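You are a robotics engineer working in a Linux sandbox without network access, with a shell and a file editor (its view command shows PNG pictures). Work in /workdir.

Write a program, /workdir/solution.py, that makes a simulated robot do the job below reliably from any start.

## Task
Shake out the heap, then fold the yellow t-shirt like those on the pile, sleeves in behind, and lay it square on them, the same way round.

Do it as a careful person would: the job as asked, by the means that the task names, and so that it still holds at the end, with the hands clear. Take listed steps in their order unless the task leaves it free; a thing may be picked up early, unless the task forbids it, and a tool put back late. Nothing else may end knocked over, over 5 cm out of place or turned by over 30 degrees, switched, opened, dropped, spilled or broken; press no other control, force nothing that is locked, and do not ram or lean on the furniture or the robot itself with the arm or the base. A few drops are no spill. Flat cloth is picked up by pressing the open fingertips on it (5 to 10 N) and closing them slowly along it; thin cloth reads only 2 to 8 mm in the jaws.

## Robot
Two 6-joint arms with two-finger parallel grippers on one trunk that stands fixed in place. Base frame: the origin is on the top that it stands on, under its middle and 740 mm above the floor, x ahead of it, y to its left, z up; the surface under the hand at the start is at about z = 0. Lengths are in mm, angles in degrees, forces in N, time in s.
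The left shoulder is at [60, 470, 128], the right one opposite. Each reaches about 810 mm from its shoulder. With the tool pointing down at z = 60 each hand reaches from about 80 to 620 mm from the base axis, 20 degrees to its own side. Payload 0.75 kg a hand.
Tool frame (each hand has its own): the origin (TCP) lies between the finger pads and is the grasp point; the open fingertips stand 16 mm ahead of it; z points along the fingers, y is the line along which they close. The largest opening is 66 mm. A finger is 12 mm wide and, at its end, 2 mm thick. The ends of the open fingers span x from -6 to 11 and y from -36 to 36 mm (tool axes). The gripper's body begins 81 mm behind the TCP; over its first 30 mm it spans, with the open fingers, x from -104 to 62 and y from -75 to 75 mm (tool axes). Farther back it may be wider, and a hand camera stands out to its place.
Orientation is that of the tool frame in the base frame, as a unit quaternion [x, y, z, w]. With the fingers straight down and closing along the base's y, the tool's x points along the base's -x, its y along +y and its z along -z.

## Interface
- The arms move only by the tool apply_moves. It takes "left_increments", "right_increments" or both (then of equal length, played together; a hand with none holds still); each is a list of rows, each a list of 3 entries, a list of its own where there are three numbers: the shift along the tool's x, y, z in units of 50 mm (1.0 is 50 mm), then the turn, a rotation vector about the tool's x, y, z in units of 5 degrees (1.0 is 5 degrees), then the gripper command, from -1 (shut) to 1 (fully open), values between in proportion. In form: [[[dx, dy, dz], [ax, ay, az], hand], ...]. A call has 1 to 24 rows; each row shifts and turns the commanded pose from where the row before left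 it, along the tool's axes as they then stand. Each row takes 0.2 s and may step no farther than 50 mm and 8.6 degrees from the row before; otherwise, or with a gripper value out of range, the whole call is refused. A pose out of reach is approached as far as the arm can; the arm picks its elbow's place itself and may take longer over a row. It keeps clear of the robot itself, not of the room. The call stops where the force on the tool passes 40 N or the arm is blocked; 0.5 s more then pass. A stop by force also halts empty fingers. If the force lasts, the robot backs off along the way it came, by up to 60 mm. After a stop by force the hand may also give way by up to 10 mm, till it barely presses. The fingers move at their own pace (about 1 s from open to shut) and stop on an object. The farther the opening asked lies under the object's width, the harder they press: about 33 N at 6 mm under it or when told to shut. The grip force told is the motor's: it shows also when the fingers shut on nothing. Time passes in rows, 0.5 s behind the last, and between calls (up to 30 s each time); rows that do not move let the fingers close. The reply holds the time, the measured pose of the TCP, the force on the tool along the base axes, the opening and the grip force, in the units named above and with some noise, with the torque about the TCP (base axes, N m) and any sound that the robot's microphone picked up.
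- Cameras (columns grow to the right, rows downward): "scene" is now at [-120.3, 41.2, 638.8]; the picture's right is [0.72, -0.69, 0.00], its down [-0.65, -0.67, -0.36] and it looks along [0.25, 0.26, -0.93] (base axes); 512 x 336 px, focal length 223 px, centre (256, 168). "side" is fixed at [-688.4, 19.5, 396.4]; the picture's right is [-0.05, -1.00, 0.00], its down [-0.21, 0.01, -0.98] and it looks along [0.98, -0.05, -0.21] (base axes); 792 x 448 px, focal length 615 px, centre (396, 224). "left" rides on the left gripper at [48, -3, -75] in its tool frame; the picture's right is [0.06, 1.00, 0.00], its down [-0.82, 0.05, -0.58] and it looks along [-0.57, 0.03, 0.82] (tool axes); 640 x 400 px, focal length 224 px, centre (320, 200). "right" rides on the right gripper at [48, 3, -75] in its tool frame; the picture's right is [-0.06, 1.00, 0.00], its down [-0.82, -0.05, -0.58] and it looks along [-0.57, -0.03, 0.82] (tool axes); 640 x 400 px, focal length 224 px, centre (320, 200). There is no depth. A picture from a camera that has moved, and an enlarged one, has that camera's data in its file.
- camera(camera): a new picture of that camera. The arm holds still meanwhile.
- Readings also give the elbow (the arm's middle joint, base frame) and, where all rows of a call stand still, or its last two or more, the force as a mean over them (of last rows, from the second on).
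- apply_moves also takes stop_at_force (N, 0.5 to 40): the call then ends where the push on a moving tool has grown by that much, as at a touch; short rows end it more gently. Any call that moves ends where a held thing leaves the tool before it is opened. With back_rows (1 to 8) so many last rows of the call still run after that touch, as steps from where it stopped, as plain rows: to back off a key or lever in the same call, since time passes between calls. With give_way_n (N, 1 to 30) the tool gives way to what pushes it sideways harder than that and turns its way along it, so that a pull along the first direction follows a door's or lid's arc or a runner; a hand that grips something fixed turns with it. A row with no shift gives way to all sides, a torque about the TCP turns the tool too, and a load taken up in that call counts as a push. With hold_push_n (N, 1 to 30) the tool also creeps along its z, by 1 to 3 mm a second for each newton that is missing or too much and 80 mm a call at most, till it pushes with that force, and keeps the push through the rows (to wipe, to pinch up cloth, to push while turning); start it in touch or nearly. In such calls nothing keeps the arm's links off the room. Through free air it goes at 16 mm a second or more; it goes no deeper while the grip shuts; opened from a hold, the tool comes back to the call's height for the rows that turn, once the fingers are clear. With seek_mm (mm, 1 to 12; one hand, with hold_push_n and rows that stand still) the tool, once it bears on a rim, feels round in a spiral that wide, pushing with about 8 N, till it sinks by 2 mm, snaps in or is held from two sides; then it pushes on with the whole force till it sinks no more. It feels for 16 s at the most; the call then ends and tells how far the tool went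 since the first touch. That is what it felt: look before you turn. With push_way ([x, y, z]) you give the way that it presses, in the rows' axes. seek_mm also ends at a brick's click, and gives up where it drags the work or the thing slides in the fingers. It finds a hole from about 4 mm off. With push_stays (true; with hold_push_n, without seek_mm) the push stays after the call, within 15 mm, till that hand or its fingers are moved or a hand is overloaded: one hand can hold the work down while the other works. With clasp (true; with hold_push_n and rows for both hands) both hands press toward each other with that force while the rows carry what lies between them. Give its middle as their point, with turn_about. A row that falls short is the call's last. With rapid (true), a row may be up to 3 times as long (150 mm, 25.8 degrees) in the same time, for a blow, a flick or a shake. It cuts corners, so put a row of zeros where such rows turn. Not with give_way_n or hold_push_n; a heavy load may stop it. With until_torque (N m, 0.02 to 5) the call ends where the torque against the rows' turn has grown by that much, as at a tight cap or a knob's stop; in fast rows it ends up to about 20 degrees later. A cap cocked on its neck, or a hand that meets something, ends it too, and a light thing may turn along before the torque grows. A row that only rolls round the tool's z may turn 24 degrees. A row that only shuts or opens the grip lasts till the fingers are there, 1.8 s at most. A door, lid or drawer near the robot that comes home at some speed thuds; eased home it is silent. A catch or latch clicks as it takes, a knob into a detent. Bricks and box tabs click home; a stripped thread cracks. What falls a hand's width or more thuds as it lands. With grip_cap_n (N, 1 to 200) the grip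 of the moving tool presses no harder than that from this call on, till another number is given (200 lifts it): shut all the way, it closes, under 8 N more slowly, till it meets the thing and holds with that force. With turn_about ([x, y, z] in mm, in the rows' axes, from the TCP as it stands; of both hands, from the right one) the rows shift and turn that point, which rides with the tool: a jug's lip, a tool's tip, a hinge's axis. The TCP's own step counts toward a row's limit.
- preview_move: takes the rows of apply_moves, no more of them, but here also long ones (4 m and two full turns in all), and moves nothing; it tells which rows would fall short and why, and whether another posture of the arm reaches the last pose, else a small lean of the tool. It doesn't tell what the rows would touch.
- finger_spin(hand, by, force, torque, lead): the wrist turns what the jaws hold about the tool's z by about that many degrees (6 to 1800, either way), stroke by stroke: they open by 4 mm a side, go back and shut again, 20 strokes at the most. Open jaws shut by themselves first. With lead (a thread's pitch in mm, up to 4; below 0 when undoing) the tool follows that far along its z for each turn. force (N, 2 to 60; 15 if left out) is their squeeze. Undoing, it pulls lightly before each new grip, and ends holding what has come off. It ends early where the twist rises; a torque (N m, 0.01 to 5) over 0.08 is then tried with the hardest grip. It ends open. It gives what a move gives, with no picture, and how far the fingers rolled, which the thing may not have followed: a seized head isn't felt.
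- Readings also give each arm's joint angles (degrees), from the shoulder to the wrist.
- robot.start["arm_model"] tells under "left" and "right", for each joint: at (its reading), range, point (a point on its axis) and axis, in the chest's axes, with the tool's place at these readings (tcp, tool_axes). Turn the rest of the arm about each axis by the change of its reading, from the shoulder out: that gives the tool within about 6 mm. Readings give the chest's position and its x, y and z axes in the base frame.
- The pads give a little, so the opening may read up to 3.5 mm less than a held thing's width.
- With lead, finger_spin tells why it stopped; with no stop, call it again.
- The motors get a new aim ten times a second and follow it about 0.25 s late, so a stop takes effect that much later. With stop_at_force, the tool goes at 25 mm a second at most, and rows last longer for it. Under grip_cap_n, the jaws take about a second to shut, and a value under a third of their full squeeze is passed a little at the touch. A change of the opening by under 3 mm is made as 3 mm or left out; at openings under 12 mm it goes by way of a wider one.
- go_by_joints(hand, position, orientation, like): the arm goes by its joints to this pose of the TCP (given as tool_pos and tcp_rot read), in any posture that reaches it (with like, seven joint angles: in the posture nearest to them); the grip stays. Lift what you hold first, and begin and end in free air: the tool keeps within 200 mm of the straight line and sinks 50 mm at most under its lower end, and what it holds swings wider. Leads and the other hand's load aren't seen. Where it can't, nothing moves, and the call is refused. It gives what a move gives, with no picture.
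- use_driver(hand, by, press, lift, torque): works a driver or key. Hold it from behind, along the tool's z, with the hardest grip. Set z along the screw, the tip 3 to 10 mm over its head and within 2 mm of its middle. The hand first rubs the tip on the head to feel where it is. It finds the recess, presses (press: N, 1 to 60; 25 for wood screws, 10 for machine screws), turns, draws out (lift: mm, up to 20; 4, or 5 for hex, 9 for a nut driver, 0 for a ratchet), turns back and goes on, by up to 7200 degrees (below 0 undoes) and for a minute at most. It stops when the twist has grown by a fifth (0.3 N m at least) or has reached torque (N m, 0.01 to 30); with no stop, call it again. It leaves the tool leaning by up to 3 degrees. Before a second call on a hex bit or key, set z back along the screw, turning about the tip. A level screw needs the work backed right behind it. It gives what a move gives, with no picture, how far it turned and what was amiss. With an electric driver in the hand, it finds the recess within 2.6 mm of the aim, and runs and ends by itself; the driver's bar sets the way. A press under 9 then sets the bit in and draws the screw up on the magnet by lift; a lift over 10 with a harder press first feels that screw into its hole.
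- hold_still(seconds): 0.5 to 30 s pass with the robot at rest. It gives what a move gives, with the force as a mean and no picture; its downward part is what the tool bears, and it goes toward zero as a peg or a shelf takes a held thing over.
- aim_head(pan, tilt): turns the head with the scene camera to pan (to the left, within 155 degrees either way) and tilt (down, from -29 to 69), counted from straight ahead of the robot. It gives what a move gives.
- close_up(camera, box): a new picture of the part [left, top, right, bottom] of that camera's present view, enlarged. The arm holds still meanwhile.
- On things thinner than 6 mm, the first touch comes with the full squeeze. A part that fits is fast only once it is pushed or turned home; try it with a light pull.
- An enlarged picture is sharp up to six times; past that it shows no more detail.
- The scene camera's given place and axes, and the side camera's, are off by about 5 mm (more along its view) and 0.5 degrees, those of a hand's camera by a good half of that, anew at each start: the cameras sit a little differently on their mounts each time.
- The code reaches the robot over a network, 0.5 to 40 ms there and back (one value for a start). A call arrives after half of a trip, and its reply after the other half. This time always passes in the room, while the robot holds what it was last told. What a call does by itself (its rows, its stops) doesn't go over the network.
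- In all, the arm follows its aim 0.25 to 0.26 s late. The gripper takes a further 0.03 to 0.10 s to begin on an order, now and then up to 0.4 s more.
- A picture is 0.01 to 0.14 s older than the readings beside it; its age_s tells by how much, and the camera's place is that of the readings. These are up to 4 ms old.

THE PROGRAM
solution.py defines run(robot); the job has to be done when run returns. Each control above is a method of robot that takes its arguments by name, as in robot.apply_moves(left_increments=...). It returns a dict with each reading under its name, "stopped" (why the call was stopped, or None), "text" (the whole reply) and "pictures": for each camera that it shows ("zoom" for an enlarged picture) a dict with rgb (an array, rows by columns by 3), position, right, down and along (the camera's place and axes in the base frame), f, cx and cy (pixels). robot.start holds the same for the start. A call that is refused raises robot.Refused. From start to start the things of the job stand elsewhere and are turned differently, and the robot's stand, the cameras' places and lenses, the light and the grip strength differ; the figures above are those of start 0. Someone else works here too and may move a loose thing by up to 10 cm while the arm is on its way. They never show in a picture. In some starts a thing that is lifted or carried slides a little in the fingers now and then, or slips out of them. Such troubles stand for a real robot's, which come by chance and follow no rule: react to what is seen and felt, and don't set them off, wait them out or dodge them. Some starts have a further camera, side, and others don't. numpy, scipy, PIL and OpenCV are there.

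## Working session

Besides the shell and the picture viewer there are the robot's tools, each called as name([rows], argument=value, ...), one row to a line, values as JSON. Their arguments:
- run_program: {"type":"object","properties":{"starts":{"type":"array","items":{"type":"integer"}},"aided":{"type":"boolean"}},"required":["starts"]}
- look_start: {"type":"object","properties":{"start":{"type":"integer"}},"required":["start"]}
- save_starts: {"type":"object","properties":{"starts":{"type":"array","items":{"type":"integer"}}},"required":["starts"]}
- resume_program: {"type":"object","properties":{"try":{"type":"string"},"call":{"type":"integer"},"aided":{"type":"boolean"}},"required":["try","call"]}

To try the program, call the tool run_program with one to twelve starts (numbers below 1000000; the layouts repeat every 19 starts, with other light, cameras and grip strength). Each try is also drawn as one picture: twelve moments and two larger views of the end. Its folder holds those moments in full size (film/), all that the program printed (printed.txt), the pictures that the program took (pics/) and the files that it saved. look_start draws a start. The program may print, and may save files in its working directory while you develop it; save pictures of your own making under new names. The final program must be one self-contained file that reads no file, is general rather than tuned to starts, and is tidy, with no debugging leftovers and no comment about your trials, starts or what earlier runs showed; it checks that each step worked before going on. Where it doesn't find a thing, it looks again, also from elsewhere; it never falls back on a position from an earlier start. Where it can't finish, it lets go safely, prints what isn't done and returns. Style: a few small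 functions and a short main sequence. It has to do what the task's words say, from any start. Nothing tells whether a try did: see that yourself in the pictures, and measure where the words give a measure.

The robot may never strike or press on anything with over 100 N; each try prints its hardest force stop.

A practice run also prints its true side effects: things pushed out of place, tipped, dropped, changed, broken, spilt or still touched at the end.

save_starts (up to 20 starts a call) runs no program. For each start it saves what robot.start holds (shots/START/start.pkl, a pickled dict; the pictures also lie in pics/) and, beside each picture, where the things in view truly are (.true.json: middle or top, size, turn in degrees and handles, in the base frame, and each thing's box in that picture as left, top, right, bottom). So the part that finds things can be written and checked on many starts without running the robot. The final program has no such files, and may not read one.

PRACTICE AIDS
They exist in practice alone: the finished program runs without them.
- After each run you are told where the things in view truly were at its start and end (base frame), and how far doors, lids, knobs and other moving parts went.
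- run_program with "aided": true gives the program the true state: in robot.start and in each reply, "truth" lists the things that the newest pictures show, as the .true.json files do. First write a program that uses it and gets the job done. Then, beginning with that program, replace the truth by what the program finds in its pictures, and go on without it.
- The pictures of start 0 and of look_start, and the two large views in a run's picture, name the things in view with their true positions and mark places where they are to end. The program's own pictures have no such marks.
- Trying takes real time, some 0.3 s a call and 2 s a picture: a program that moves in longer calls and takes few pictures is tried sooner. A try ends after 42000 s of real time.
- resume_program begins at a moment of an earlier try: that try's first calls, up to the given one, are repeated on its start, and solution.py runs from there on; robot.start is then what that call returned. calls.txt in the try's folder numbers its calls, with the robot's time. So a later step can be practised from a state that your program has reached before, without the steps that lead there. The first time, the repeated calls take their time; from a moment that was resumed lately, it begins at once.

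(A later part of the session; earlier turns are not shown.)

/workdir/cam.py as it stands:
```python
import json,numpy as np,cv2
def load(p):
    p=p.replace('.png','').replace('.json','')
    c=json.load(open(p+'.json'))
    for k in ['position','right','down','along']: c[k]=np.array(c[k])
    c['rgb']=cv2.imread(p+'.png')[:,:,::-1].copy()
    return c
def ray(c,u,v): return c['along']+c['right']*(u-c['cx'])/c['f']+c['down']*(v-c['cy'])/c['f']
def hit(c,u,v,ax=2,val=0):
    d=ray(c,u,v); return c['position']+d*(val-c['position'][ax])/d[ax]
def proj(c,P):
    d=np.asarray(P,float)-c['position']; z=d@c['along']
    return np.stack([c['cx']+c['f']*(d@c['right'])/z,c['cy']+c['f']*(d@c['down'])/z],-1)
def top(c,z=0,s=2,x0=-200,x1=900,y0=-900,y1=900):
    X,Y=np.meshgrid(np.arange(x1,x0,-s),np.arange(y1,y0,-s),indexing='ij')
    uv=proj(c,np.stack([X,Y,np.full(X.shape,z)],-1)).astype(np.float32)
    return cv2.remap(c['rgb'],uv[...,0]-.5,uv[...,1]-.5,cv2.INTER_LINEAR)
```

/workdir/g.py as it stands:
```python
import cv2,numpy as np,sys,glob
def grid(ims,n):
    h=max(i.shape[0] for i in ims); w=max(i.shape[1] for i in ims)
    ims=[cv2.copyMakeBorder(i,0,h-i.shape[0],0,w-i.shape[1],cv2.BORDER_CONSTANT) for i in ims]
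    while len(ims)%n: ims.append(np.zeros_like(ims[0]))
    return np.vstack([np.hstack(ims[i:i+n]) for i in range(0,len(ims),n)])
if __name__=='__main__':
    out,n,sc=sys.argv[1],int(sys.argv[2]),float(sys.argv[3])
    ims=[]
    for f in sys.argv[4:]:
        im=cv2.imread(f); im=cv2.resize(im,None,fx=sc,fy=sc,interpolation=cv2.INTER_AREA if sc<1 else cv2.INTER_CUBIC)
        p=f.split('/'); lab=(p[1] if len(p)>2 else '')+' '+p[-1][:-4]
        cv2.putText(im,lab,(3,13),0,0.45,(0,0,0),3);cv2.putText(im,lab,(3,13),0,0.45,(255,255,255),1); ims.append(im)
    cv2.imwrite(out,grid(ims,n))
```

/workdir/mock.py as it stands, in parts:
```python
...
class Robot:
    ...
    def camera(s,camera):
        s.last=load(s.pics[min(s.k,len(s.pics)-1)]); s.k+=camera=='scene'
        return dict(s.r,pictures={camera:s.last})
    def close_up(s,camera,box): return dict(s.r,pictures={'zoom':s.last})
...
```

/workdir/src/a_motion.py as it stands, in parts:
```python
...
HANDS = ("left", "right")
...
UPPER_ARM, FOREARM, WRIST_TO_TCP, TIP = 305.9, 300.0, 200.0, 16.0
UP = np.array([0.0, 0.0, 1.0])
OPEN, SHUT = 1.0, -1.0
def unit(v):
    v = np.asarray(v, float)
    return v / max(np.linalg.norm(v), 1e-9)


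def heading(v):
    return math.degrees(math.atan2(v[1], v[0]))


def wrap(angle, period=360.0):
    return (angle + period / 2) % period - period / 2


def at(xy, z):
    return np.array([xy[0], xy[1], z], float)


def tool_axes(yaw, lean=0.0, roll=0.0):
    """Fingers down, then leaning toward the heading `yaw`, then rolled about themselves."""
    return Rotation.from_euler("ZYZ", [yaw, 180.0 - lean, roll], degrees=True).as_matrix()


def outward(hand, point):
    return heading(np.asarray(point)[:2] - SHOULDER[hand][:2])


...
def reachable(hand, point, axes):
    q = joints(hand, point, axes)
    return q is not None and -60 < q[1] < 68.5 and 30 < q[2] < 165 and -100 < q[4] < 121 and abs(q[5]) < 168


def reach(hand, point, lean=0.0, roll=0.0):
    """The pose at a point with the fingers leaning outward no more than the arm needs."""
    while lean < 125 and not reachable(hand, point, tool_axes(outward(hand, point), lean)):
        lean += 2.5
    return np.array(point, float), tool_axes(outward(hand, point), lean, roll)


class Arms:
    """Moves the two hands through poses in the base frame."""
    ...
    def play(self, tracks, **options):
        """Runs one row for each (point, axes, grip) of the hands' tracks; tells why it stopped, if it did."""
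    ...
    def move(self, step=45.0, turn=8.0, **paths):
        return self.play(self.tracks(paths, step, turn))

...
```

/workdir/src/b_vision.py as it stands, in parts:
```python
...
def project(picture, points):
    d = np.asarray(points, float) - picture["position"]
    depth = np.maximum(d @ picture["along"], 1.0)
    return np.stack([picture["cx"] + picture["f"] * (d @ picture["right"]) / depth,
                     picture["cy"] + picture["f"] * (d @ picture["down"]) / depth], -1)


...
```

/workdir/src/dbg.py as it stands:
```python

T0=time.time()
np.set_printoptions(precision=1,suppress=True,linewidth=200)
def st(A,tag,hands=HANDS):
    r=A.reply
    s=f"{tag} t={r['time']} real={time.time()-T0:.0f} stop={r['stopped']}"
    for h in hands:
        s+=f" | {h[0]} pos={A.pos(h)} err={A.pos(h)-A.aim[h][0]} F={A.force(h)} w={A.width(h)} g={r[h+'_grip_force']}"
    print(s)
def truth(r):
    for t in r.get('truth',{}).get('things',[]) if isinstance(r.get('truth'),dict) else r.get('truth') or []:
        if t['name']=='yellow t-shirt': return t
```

View /workdir/v/a.png

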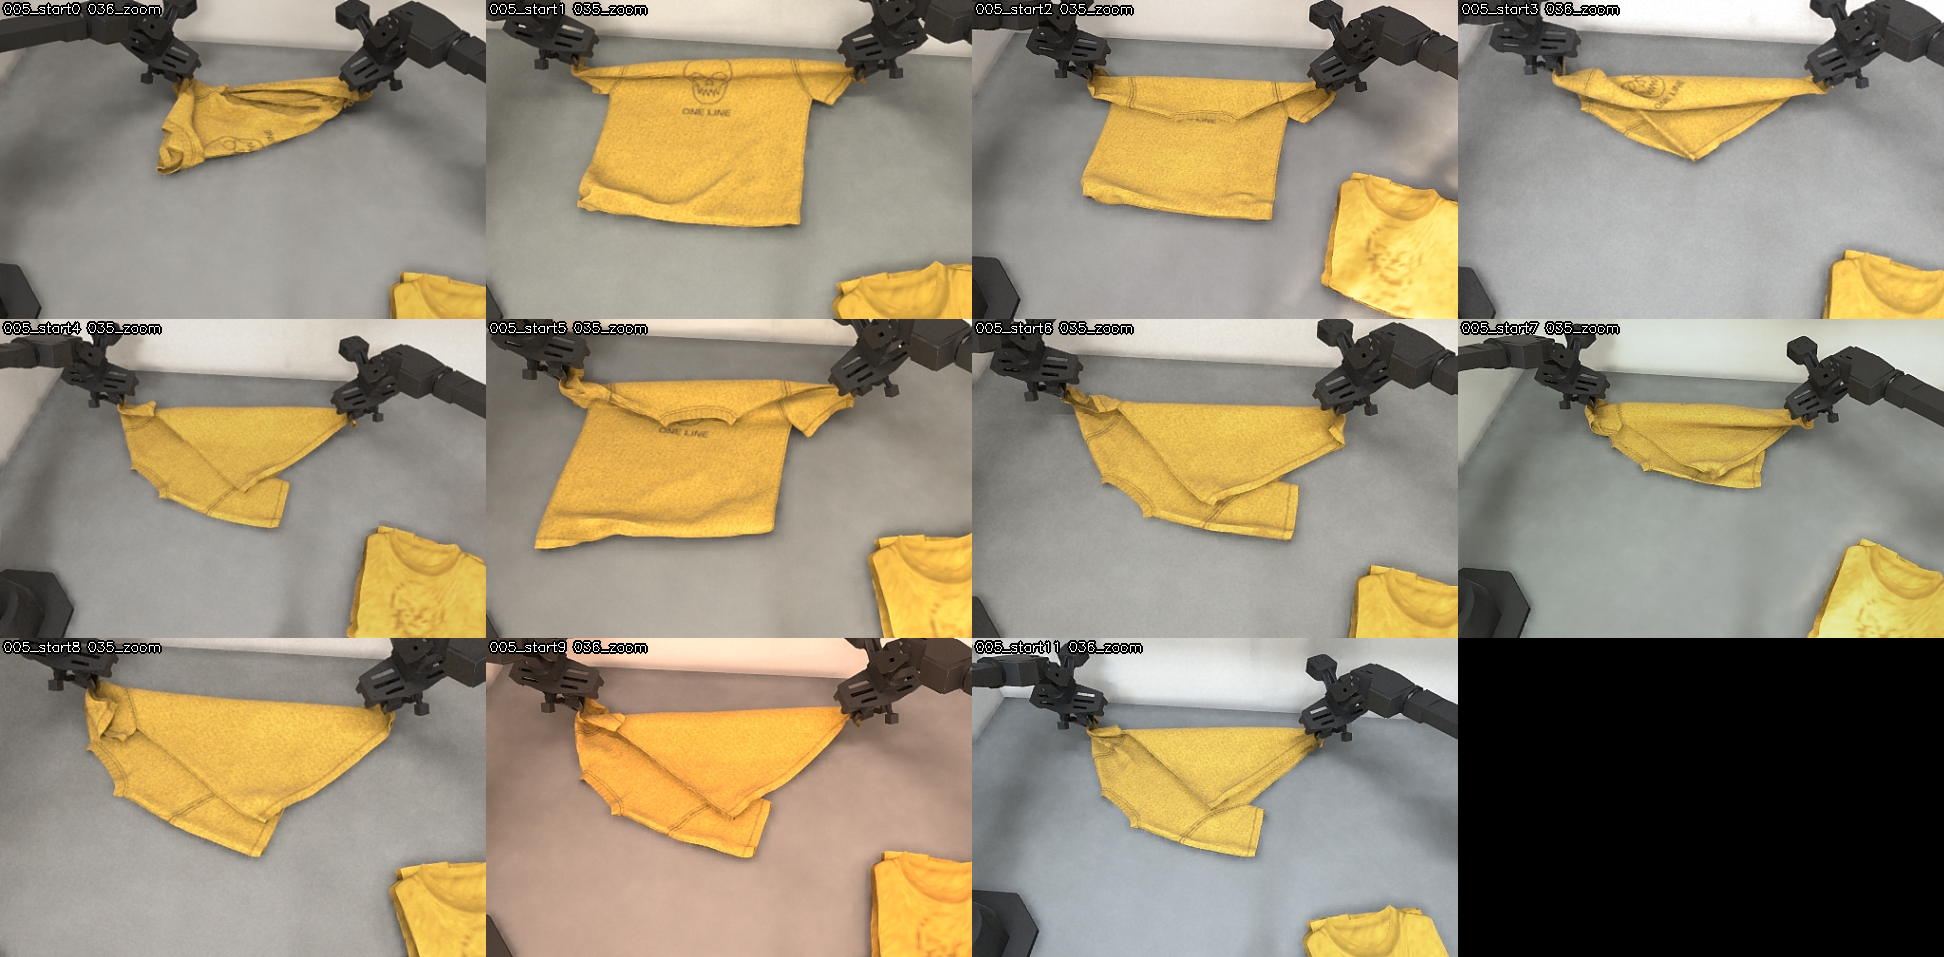

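```bash
cd /workdir; cp e.py e005.py
python3 -c "
import pickle
for s in range(19):
    d=pickle.load(open(f'shots/{s}/start.pkl','rb')); print(s,d['left_tool_pos'],d['left_joint angles'],d['right_tool_pos'])
" | sed -n '1p;2p;6p;13p;17p;18p'; tail -3 runs/005_start1/calls.txt
cat > src/x_common.py <<'E'
def shot(robot,tag,cams=('scene',)):
    t=None
    for c in cams: t=truth(robot.camera(camera=c)) or t
    print(tag, t and {k:t[k] for k in ('own_corners','neck','lies_open','top_z')}); return t
def zoom(robot,pts,cam='scene'):
    pic=robot.camera(camera=cam)['pictures'][cam]
    uv=project(pic,np.array(pts,float)); h,w=pic['rgb'].shape[:2]
    lo=np.maximum(uv.min(0),0); hi=np.minimum(uv.max(0),[w,h])
    return robot.close_up(camera=cam,box=[int(v) for v in (*lo,*hi)])['pictures']['zoom']
def zbox(robot,x0,x1,y0,y1,cam='scene',z=0):
    return zoom(robot,[(x,y,zz) for x in (x0,x1) for y in (y0,y1) for zz in (0,z)],cam)
def down_axes(h,p,closing,zs=(-8,80)):
    """tool axes with y level along `closing` (heading), leaning about y as needed; turns toward the natural direction when needed"""
    yaw=outward(h,p); want=wrap(closing-90-yaw,180)
    for frac in (1,.75,.5,.25,0):
        for lean in range(0,41 if frac else 61,5):
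            R=tool_axes(yaw+want*frac,lean)
            if all(reachable(h,at(p,z)-R[:,2]*TIP,R) for z in zs): return R
    return R
def tipat(p,z,R): return at(p,z)-R[:,2]*TIP,R
def pinch(A,spots,opening=0.3,push=7):
    R={h:down_axes(h,p,c) for h,(p,c) in spots.items()}
    for h in spots: A.grip[h]=opening
    A.move(**{h:[tipat(p,z,R[h]) for z in (70,25,2)] for h,(p,c) in spots.items()}); st(A,'down',spots)
    G=[opening]*3+list(np.linspace(opening,-1,5)[1:3])+[-1]*4
    A.play({h:[(A.aim[h][0]+R[h][:,0]*0.15*(i%2),R[h],g) for i,g in enumerate(G)] for h in spots},hold_push_n=push); st(A,'pinch',spots)
    return R
def release(A,hands,opening=0.0,up=70):
    T={}
    for h in hands:
        p,R=A.aim[h]; T[h]=[(p+UP*z,R,opening) for z in (.3,.6,1,6,20,45,up)]
    A.play(T)
PARK={'left':reach('left',(330,480,230)),'right':reach('right',(330,-400,200))}
def park(A): A.move(**{h:[PARK[h]] for h in HANDS})
E
cat > b.sh <<'E'
cat src/a_motion.py src/b_vision.py src/dbg.py src/x_common.py e.py > solution.py
E
cat > e.py <<'E'
def run(robot):
    A=Arms(robot)
    t=shot(robot,'begin')
    release(A,HANDS,0.3)
    C=sorted([np.array(c[:2]) for c in t['own_corners'][:2]],key=lambda c:-c[1]); mid=np.array(t['centre'][:2])
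    v=unit(C[0]-C[1]); u=np.array([v[1],-v[0]])
    P={'left':C[0]-v*14+u*14,'right':C[1]+v*14+u*14}
    pinch(A,{'left':(P['left'],heading(u+v)),'right':(P['right'],heading(u-v))})
    def both(c,th,z,lean,D=305):
        v=np.array([-math.sin(math.radians(th)),math.cos(math.radians(th))]); c=np.array(c,float)
        return {'left':reach('left',at(c+v*D/2,z),lean),'right':reach('right',at(c-v*D/2,z),lean)}
    def go(*W,**k): A.move(**{h:[w[h] for w in W] for h in HANDS},**k)
    go(both((320,150),0,150,0),both((230,150),-15,520,55)); st(A,'up')
    shot(robot,'up',('scene','side'))
    A.play({h:[(A.aim[h][0]+UP*z,A.aim[h][1],SHUT) for z in (-70,0,-70,0,0)] for h in HANDS},rapid=True); st(A,'shake')
    shot(robot,'shaken',('scene','side'))
    go(both((130,220),-20,440,50),both((480,95),-25,60,10),both((540,70),-25,25,10)); st(A,'laid')
    shot(robot,'laid')
    release(A,HANDS); park(A); st(A,'park')
    shot(robot,'flat',('scene','side'))
    zbox(robot,60,640,-120,500)
    for x in (80,340):
        for y in (-100,190): zbox(robot,x,x+300,y,y+310)
E
sh b.sh; timeout 60 python3 mock.py runs/002_start0/pics/002_scene | grep -E '!!|Error|lean'| cut -c1-100 | head -20
```

```text
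0 [262.4, 326.3, 357.5] [35.4, -15.6, 0.0, 81.2, 0.0, 114.9, 35.4] [396.2, -469.5, 204.5]
1 [358.4, 400.8, 291.6] [13.2, -8.7, 0.0, 87.6, -0.1, 101.6, 12.9] [395.8, -469.8, 203.9]
5 [363.4, 387.6, 243.1] [15.2, -8.1, 0.0, 96.3, 0.0, 92.4, 15.1] [395.8, -469.3, 204.0]
12 [345.1, 491.6, 287.5] [-4.3, -12.7, 0.0, 92.4, 0.0, 100.7, -4.3] [395.7, -470.3, 203.9]
16 [370.3, 429.3, 292.9] [7.4, -7.4, 0.0, 85.9, 0.1, 101.9, 7.4] [396.0, -470.2, 204.6]
17 [294.2, 458.9, 283.7] [2.8, -22.3, 0.0, 101.7, -0.1, 101.0, 2.7] [396.6, -469.3, 281.4]
30 43.1 s camera
31 43.1 s camera
32 43.1 s close_up
  !! left [262.4 326.3 427.5] [-35.4  -7.3  56.9  -0.  130.8 -35.4]
  !! left [255.4 317.9 409.5] [-37.9 -10.2  64.3  -0.  126.2 -31.4]
```

resume_program(try="005_start1", call=32, aided=true)

```text
start 1: the program ran to its end; ended at 69 s after 26 calls; force stops 0; side effects: class tee is still touched; pressed on wallx+ with the arm or base; picture: runs/006_start1/film.png
truly, at the start (base frame, mm): yellow t-shirt middle [79.0, 212.0, 36.0], its own corners (two of the hem, then the upper outer ends) [[6.0, 216.0, 3.0], [91.0, 233.0, 20.0], [95.0, 111.0, 1.0], [25.0, 289.0, 1.0]], the middle of its top edge [171.0, 164.0, 3.0], 17% lying open; folded yellow t-shirt middle [97.0, -203.0, 31.0], turned -73.0 degrees; folded yellow t-shirt middle [106.0, -190.0, 10.0], turned -76.0 degrees
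truly, at the end (base frame, mm): yellow t-shirt middle [243.0, 354.0, 40.0], its own corners (two of the hem, then the upper outer ends) [[156.0, 424.0, 83.0], [211.0, 355.0, 9.0], [295.0, 199.0, 10.0], [187.0, 370.0, 1.0]], the middle of its top edge [247.0, 333.0, 1.0], 18% lying open; folded yellow t-shirt middle [97.0, -203.0, 31.0], turned -73.0 degrees; folded yellow t-shirt middle [106.0, -190.0, 10.0], turned -76.0 degrees
begin {'own_corners': [[287.0, 319.0, 2.0], [298.0, -8.0, 2.0], [550.0, -121.0, 50.0], [576.0, 388.0, 45.0]], 'neck': [554.0, 143.0, 4.0], 'lies_open': 0.65, 'top_z': 65.0}
down t=47.9 real=556 stop=None | l pos=[311.4 309.3  22.8] err=[9.9 3.8 4.8] F=[ 1.6 -0.4  6.9] w=43.0 g=0.0 | r pos=[321.9   6.   22.4] err=[10.4 -0.5  4.4] F=[2.5 3.  3. ] w=43.2 g=0.0
pinch t=55.6 real=657 stop=None | l pos=[310.7 306.8  20.7] err=[9.2 1.3 2.7] F=[-3.5 -2.1 10.5] w=3.5 g=10.1 | r pos=[324.5   6.5  16.3] err=[13.   0.  -1.7] F=[ 0.1 -1.7  9.6] w=0.0 g=25.6
up t=58.7 real=701 stop=None | l pos=[269.3 296.2 513.9] err=[-0.2 -1.1 -6.1] F=[ 0.4  1.7 -6.7] w=3.4 g=10.5 | r pos=[193.9  10.4 499.4] err=[  3.4   7.7 -20.6] F=[ 0.2 -2.6 -4.7] w=0.0 g=26.3
up {'own_corners': [[263.0, 308.0, 468.0], [242.0, 249.0, 201.0], [335.0, 201.0, 11.0], [240.0, 278.0, 195.0]], 'neck': [269.0, 258.0, 86.0], 'lies_open': 0.09, 'top_z': 525.0}
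shake t=60.6 real=722 stop=None | l pos=[265.8 297.1 514.4] err=[-3.7 -0.2 -5.6] F=[ -1.5   3.8 -12. ] w=3.4 g=10.7 | r pos=[193.1   4.2 506.9] err=[  2.6   1.5 -13.1] F=[ -2.  -12.9 -16.4] w=0.0 g=25.8
shaken {'own_corners': [[260.0, 310.0, 469.0], [244.0, 261.0, 200.0], [329.0, 187.0, 15.0], [244.0, 284.0, 196.0]], 'neck': [268.0, 260.0, 87.0], 'lies_open': 0.1, 'top_z': 525.0}
laid t=62.8 real=747 stop=stopped in row 5 (left hand): the arm was blocked (upper arm on something outside); the commanded pose is now the measured one | l pos=[232.3 388.4 433.5] err=[0. 0. 0.] F=[22.5 22.2 -3.6] w=3.4 g=9.9 | r pos=[ 98.8  76.3 423.7] err=[0. 0. 0.] F=[-0.3  2.2 -3.5] w=0.0 g=26.1
laid {'own_corners': [[224.0, 404.0, 392.0], [209.0, 370.0, 121.0], [296.0, 200.0, 11.0], [214.0, 400.0, 116.0]], 'neck': [250.0, 334.0, 9.0], 'lies_open': 0.14, 'top_z': 446.0}
park t=68.6 real=813 stop=None | l pos=[330.9 473.4 209.4] err=[  0.9  -6.6 -20.6] F=[ 0.6 -0.7  5.2] w=33.4 g=0.1 | r pos=[ 328.4 -396.   163. ] err=[ -1.6   4.  -37. ] F=[0.  0.6 4.3] w=33.0 g=0.1
flat {'own_corners': [[156.0, 424.0, 83.0], [211.0, 355.0, 9.0], [295.0, 199.0, 10.0], [187.0, 370.0, 1.0]], 'neck': [247.0, 333.0, 1.0], 'lies_open': 0.18, 'top_z': 111.0}
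```

```bash
cd /workdir; d=$(ls -d runs/* | tail -1); echo $d; ls $d/pics/*.png | wc -l; python3 g.py v/a.png 4 0.9 $(ls $d/pics/*.png | grep -v -E '000_|side' | tail -9)
```

```text
runs/006_start1
19
```

View /workdir/v/a.png

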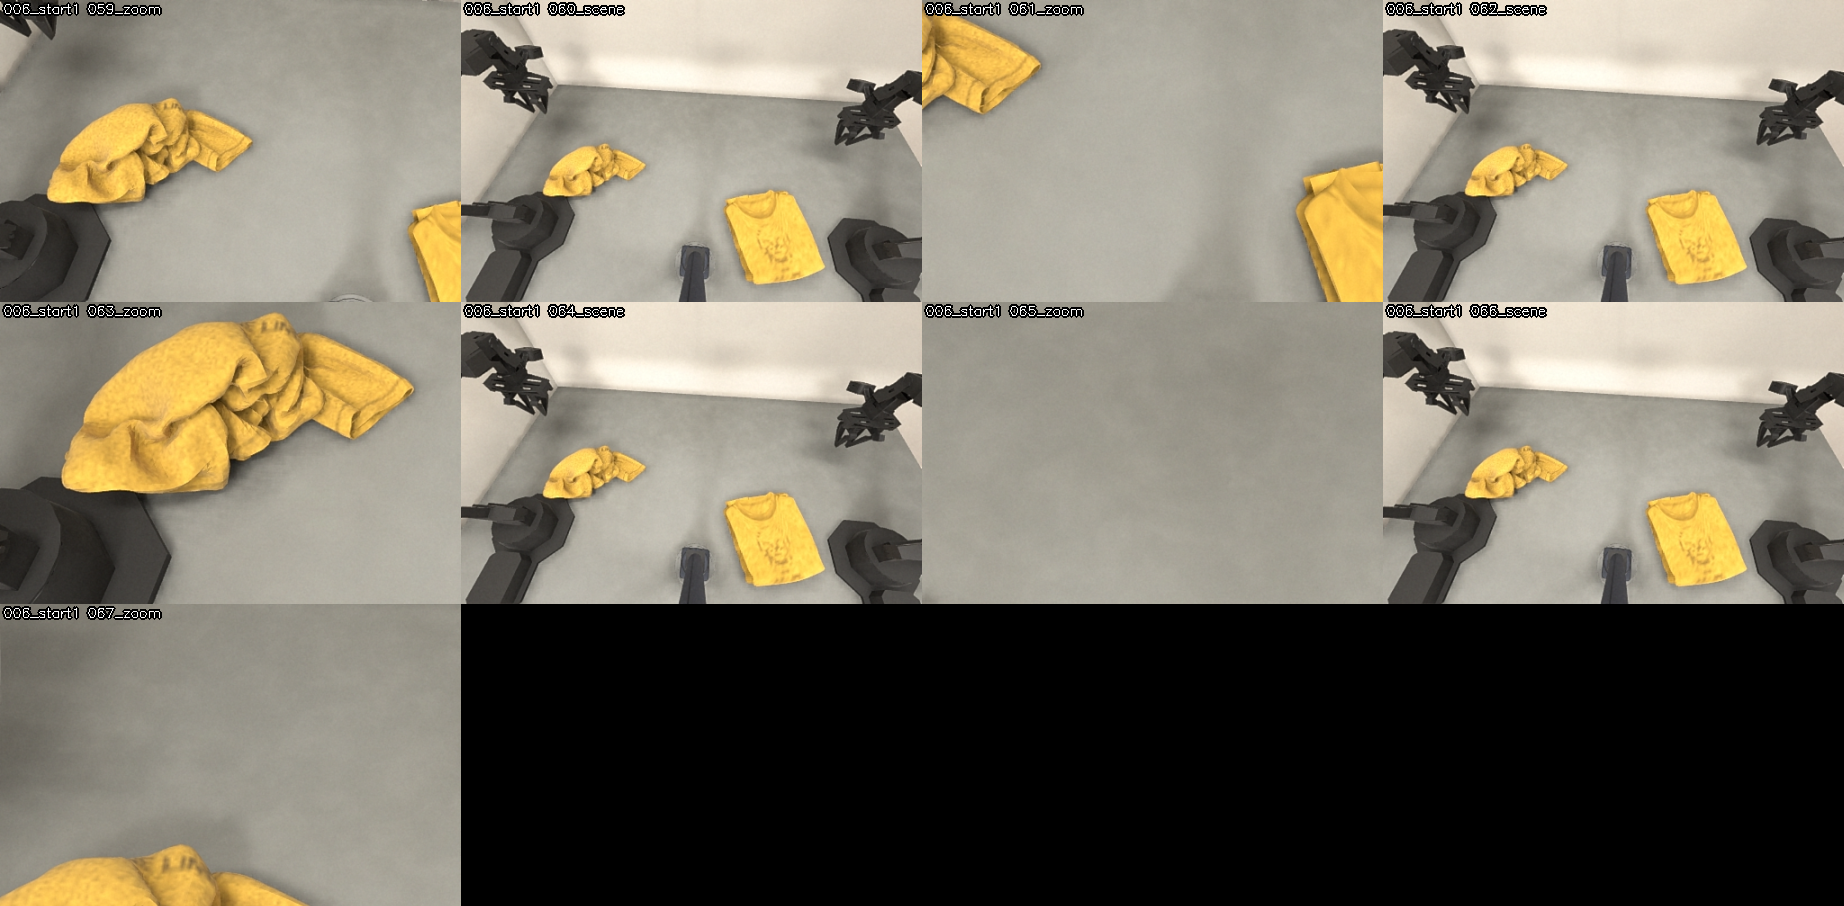

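```bash
cd /workdir
timeout 100 python3 - <<'E'
from cam import *
o=[]
for s in range(19):
    c=load(f'shots/{s}/pics/000_scene')
    im=top(c,s=2,x0=560,x1=860,y0=100,y1=450).astype(float).mean(2); p=np.median(im,1); x=860-2*np.argmax(p[:-4]-p[4:])-4
    im=top(c,s=2,x0=300,x1=520,y0=500,y1=800).astype(float).mean(2); p=np.median(im,0); y=800-2*np.argmax(p[:-4]-p[4:])-4
    o.append((s,int(x),int(y)))
print(o)
E
grep -A0 -E 'joint' runs/005_start17/printed.txt | head -2; python3 g.py v/a.png 3 1 runs/005_start17/film/11*.png runs/005_start17/pics/000_side.png
```

```text
[(0, 724, 632), (1, 694, 698), (2, 748, 650), (3, 730, 626), (4, 736, 638), (5, 748, 652), (6, 708, 628), (7, 738, 638), (8, 754, 636), (9, 728, 628), (10, 724, 632), (11, 682, 698), (12, 732, 626), (13, 758, 652), (14, 744, 630), (15, 738, 640), (16, 738, 656), (17, 746, 588), (18, 736, 644)]
```

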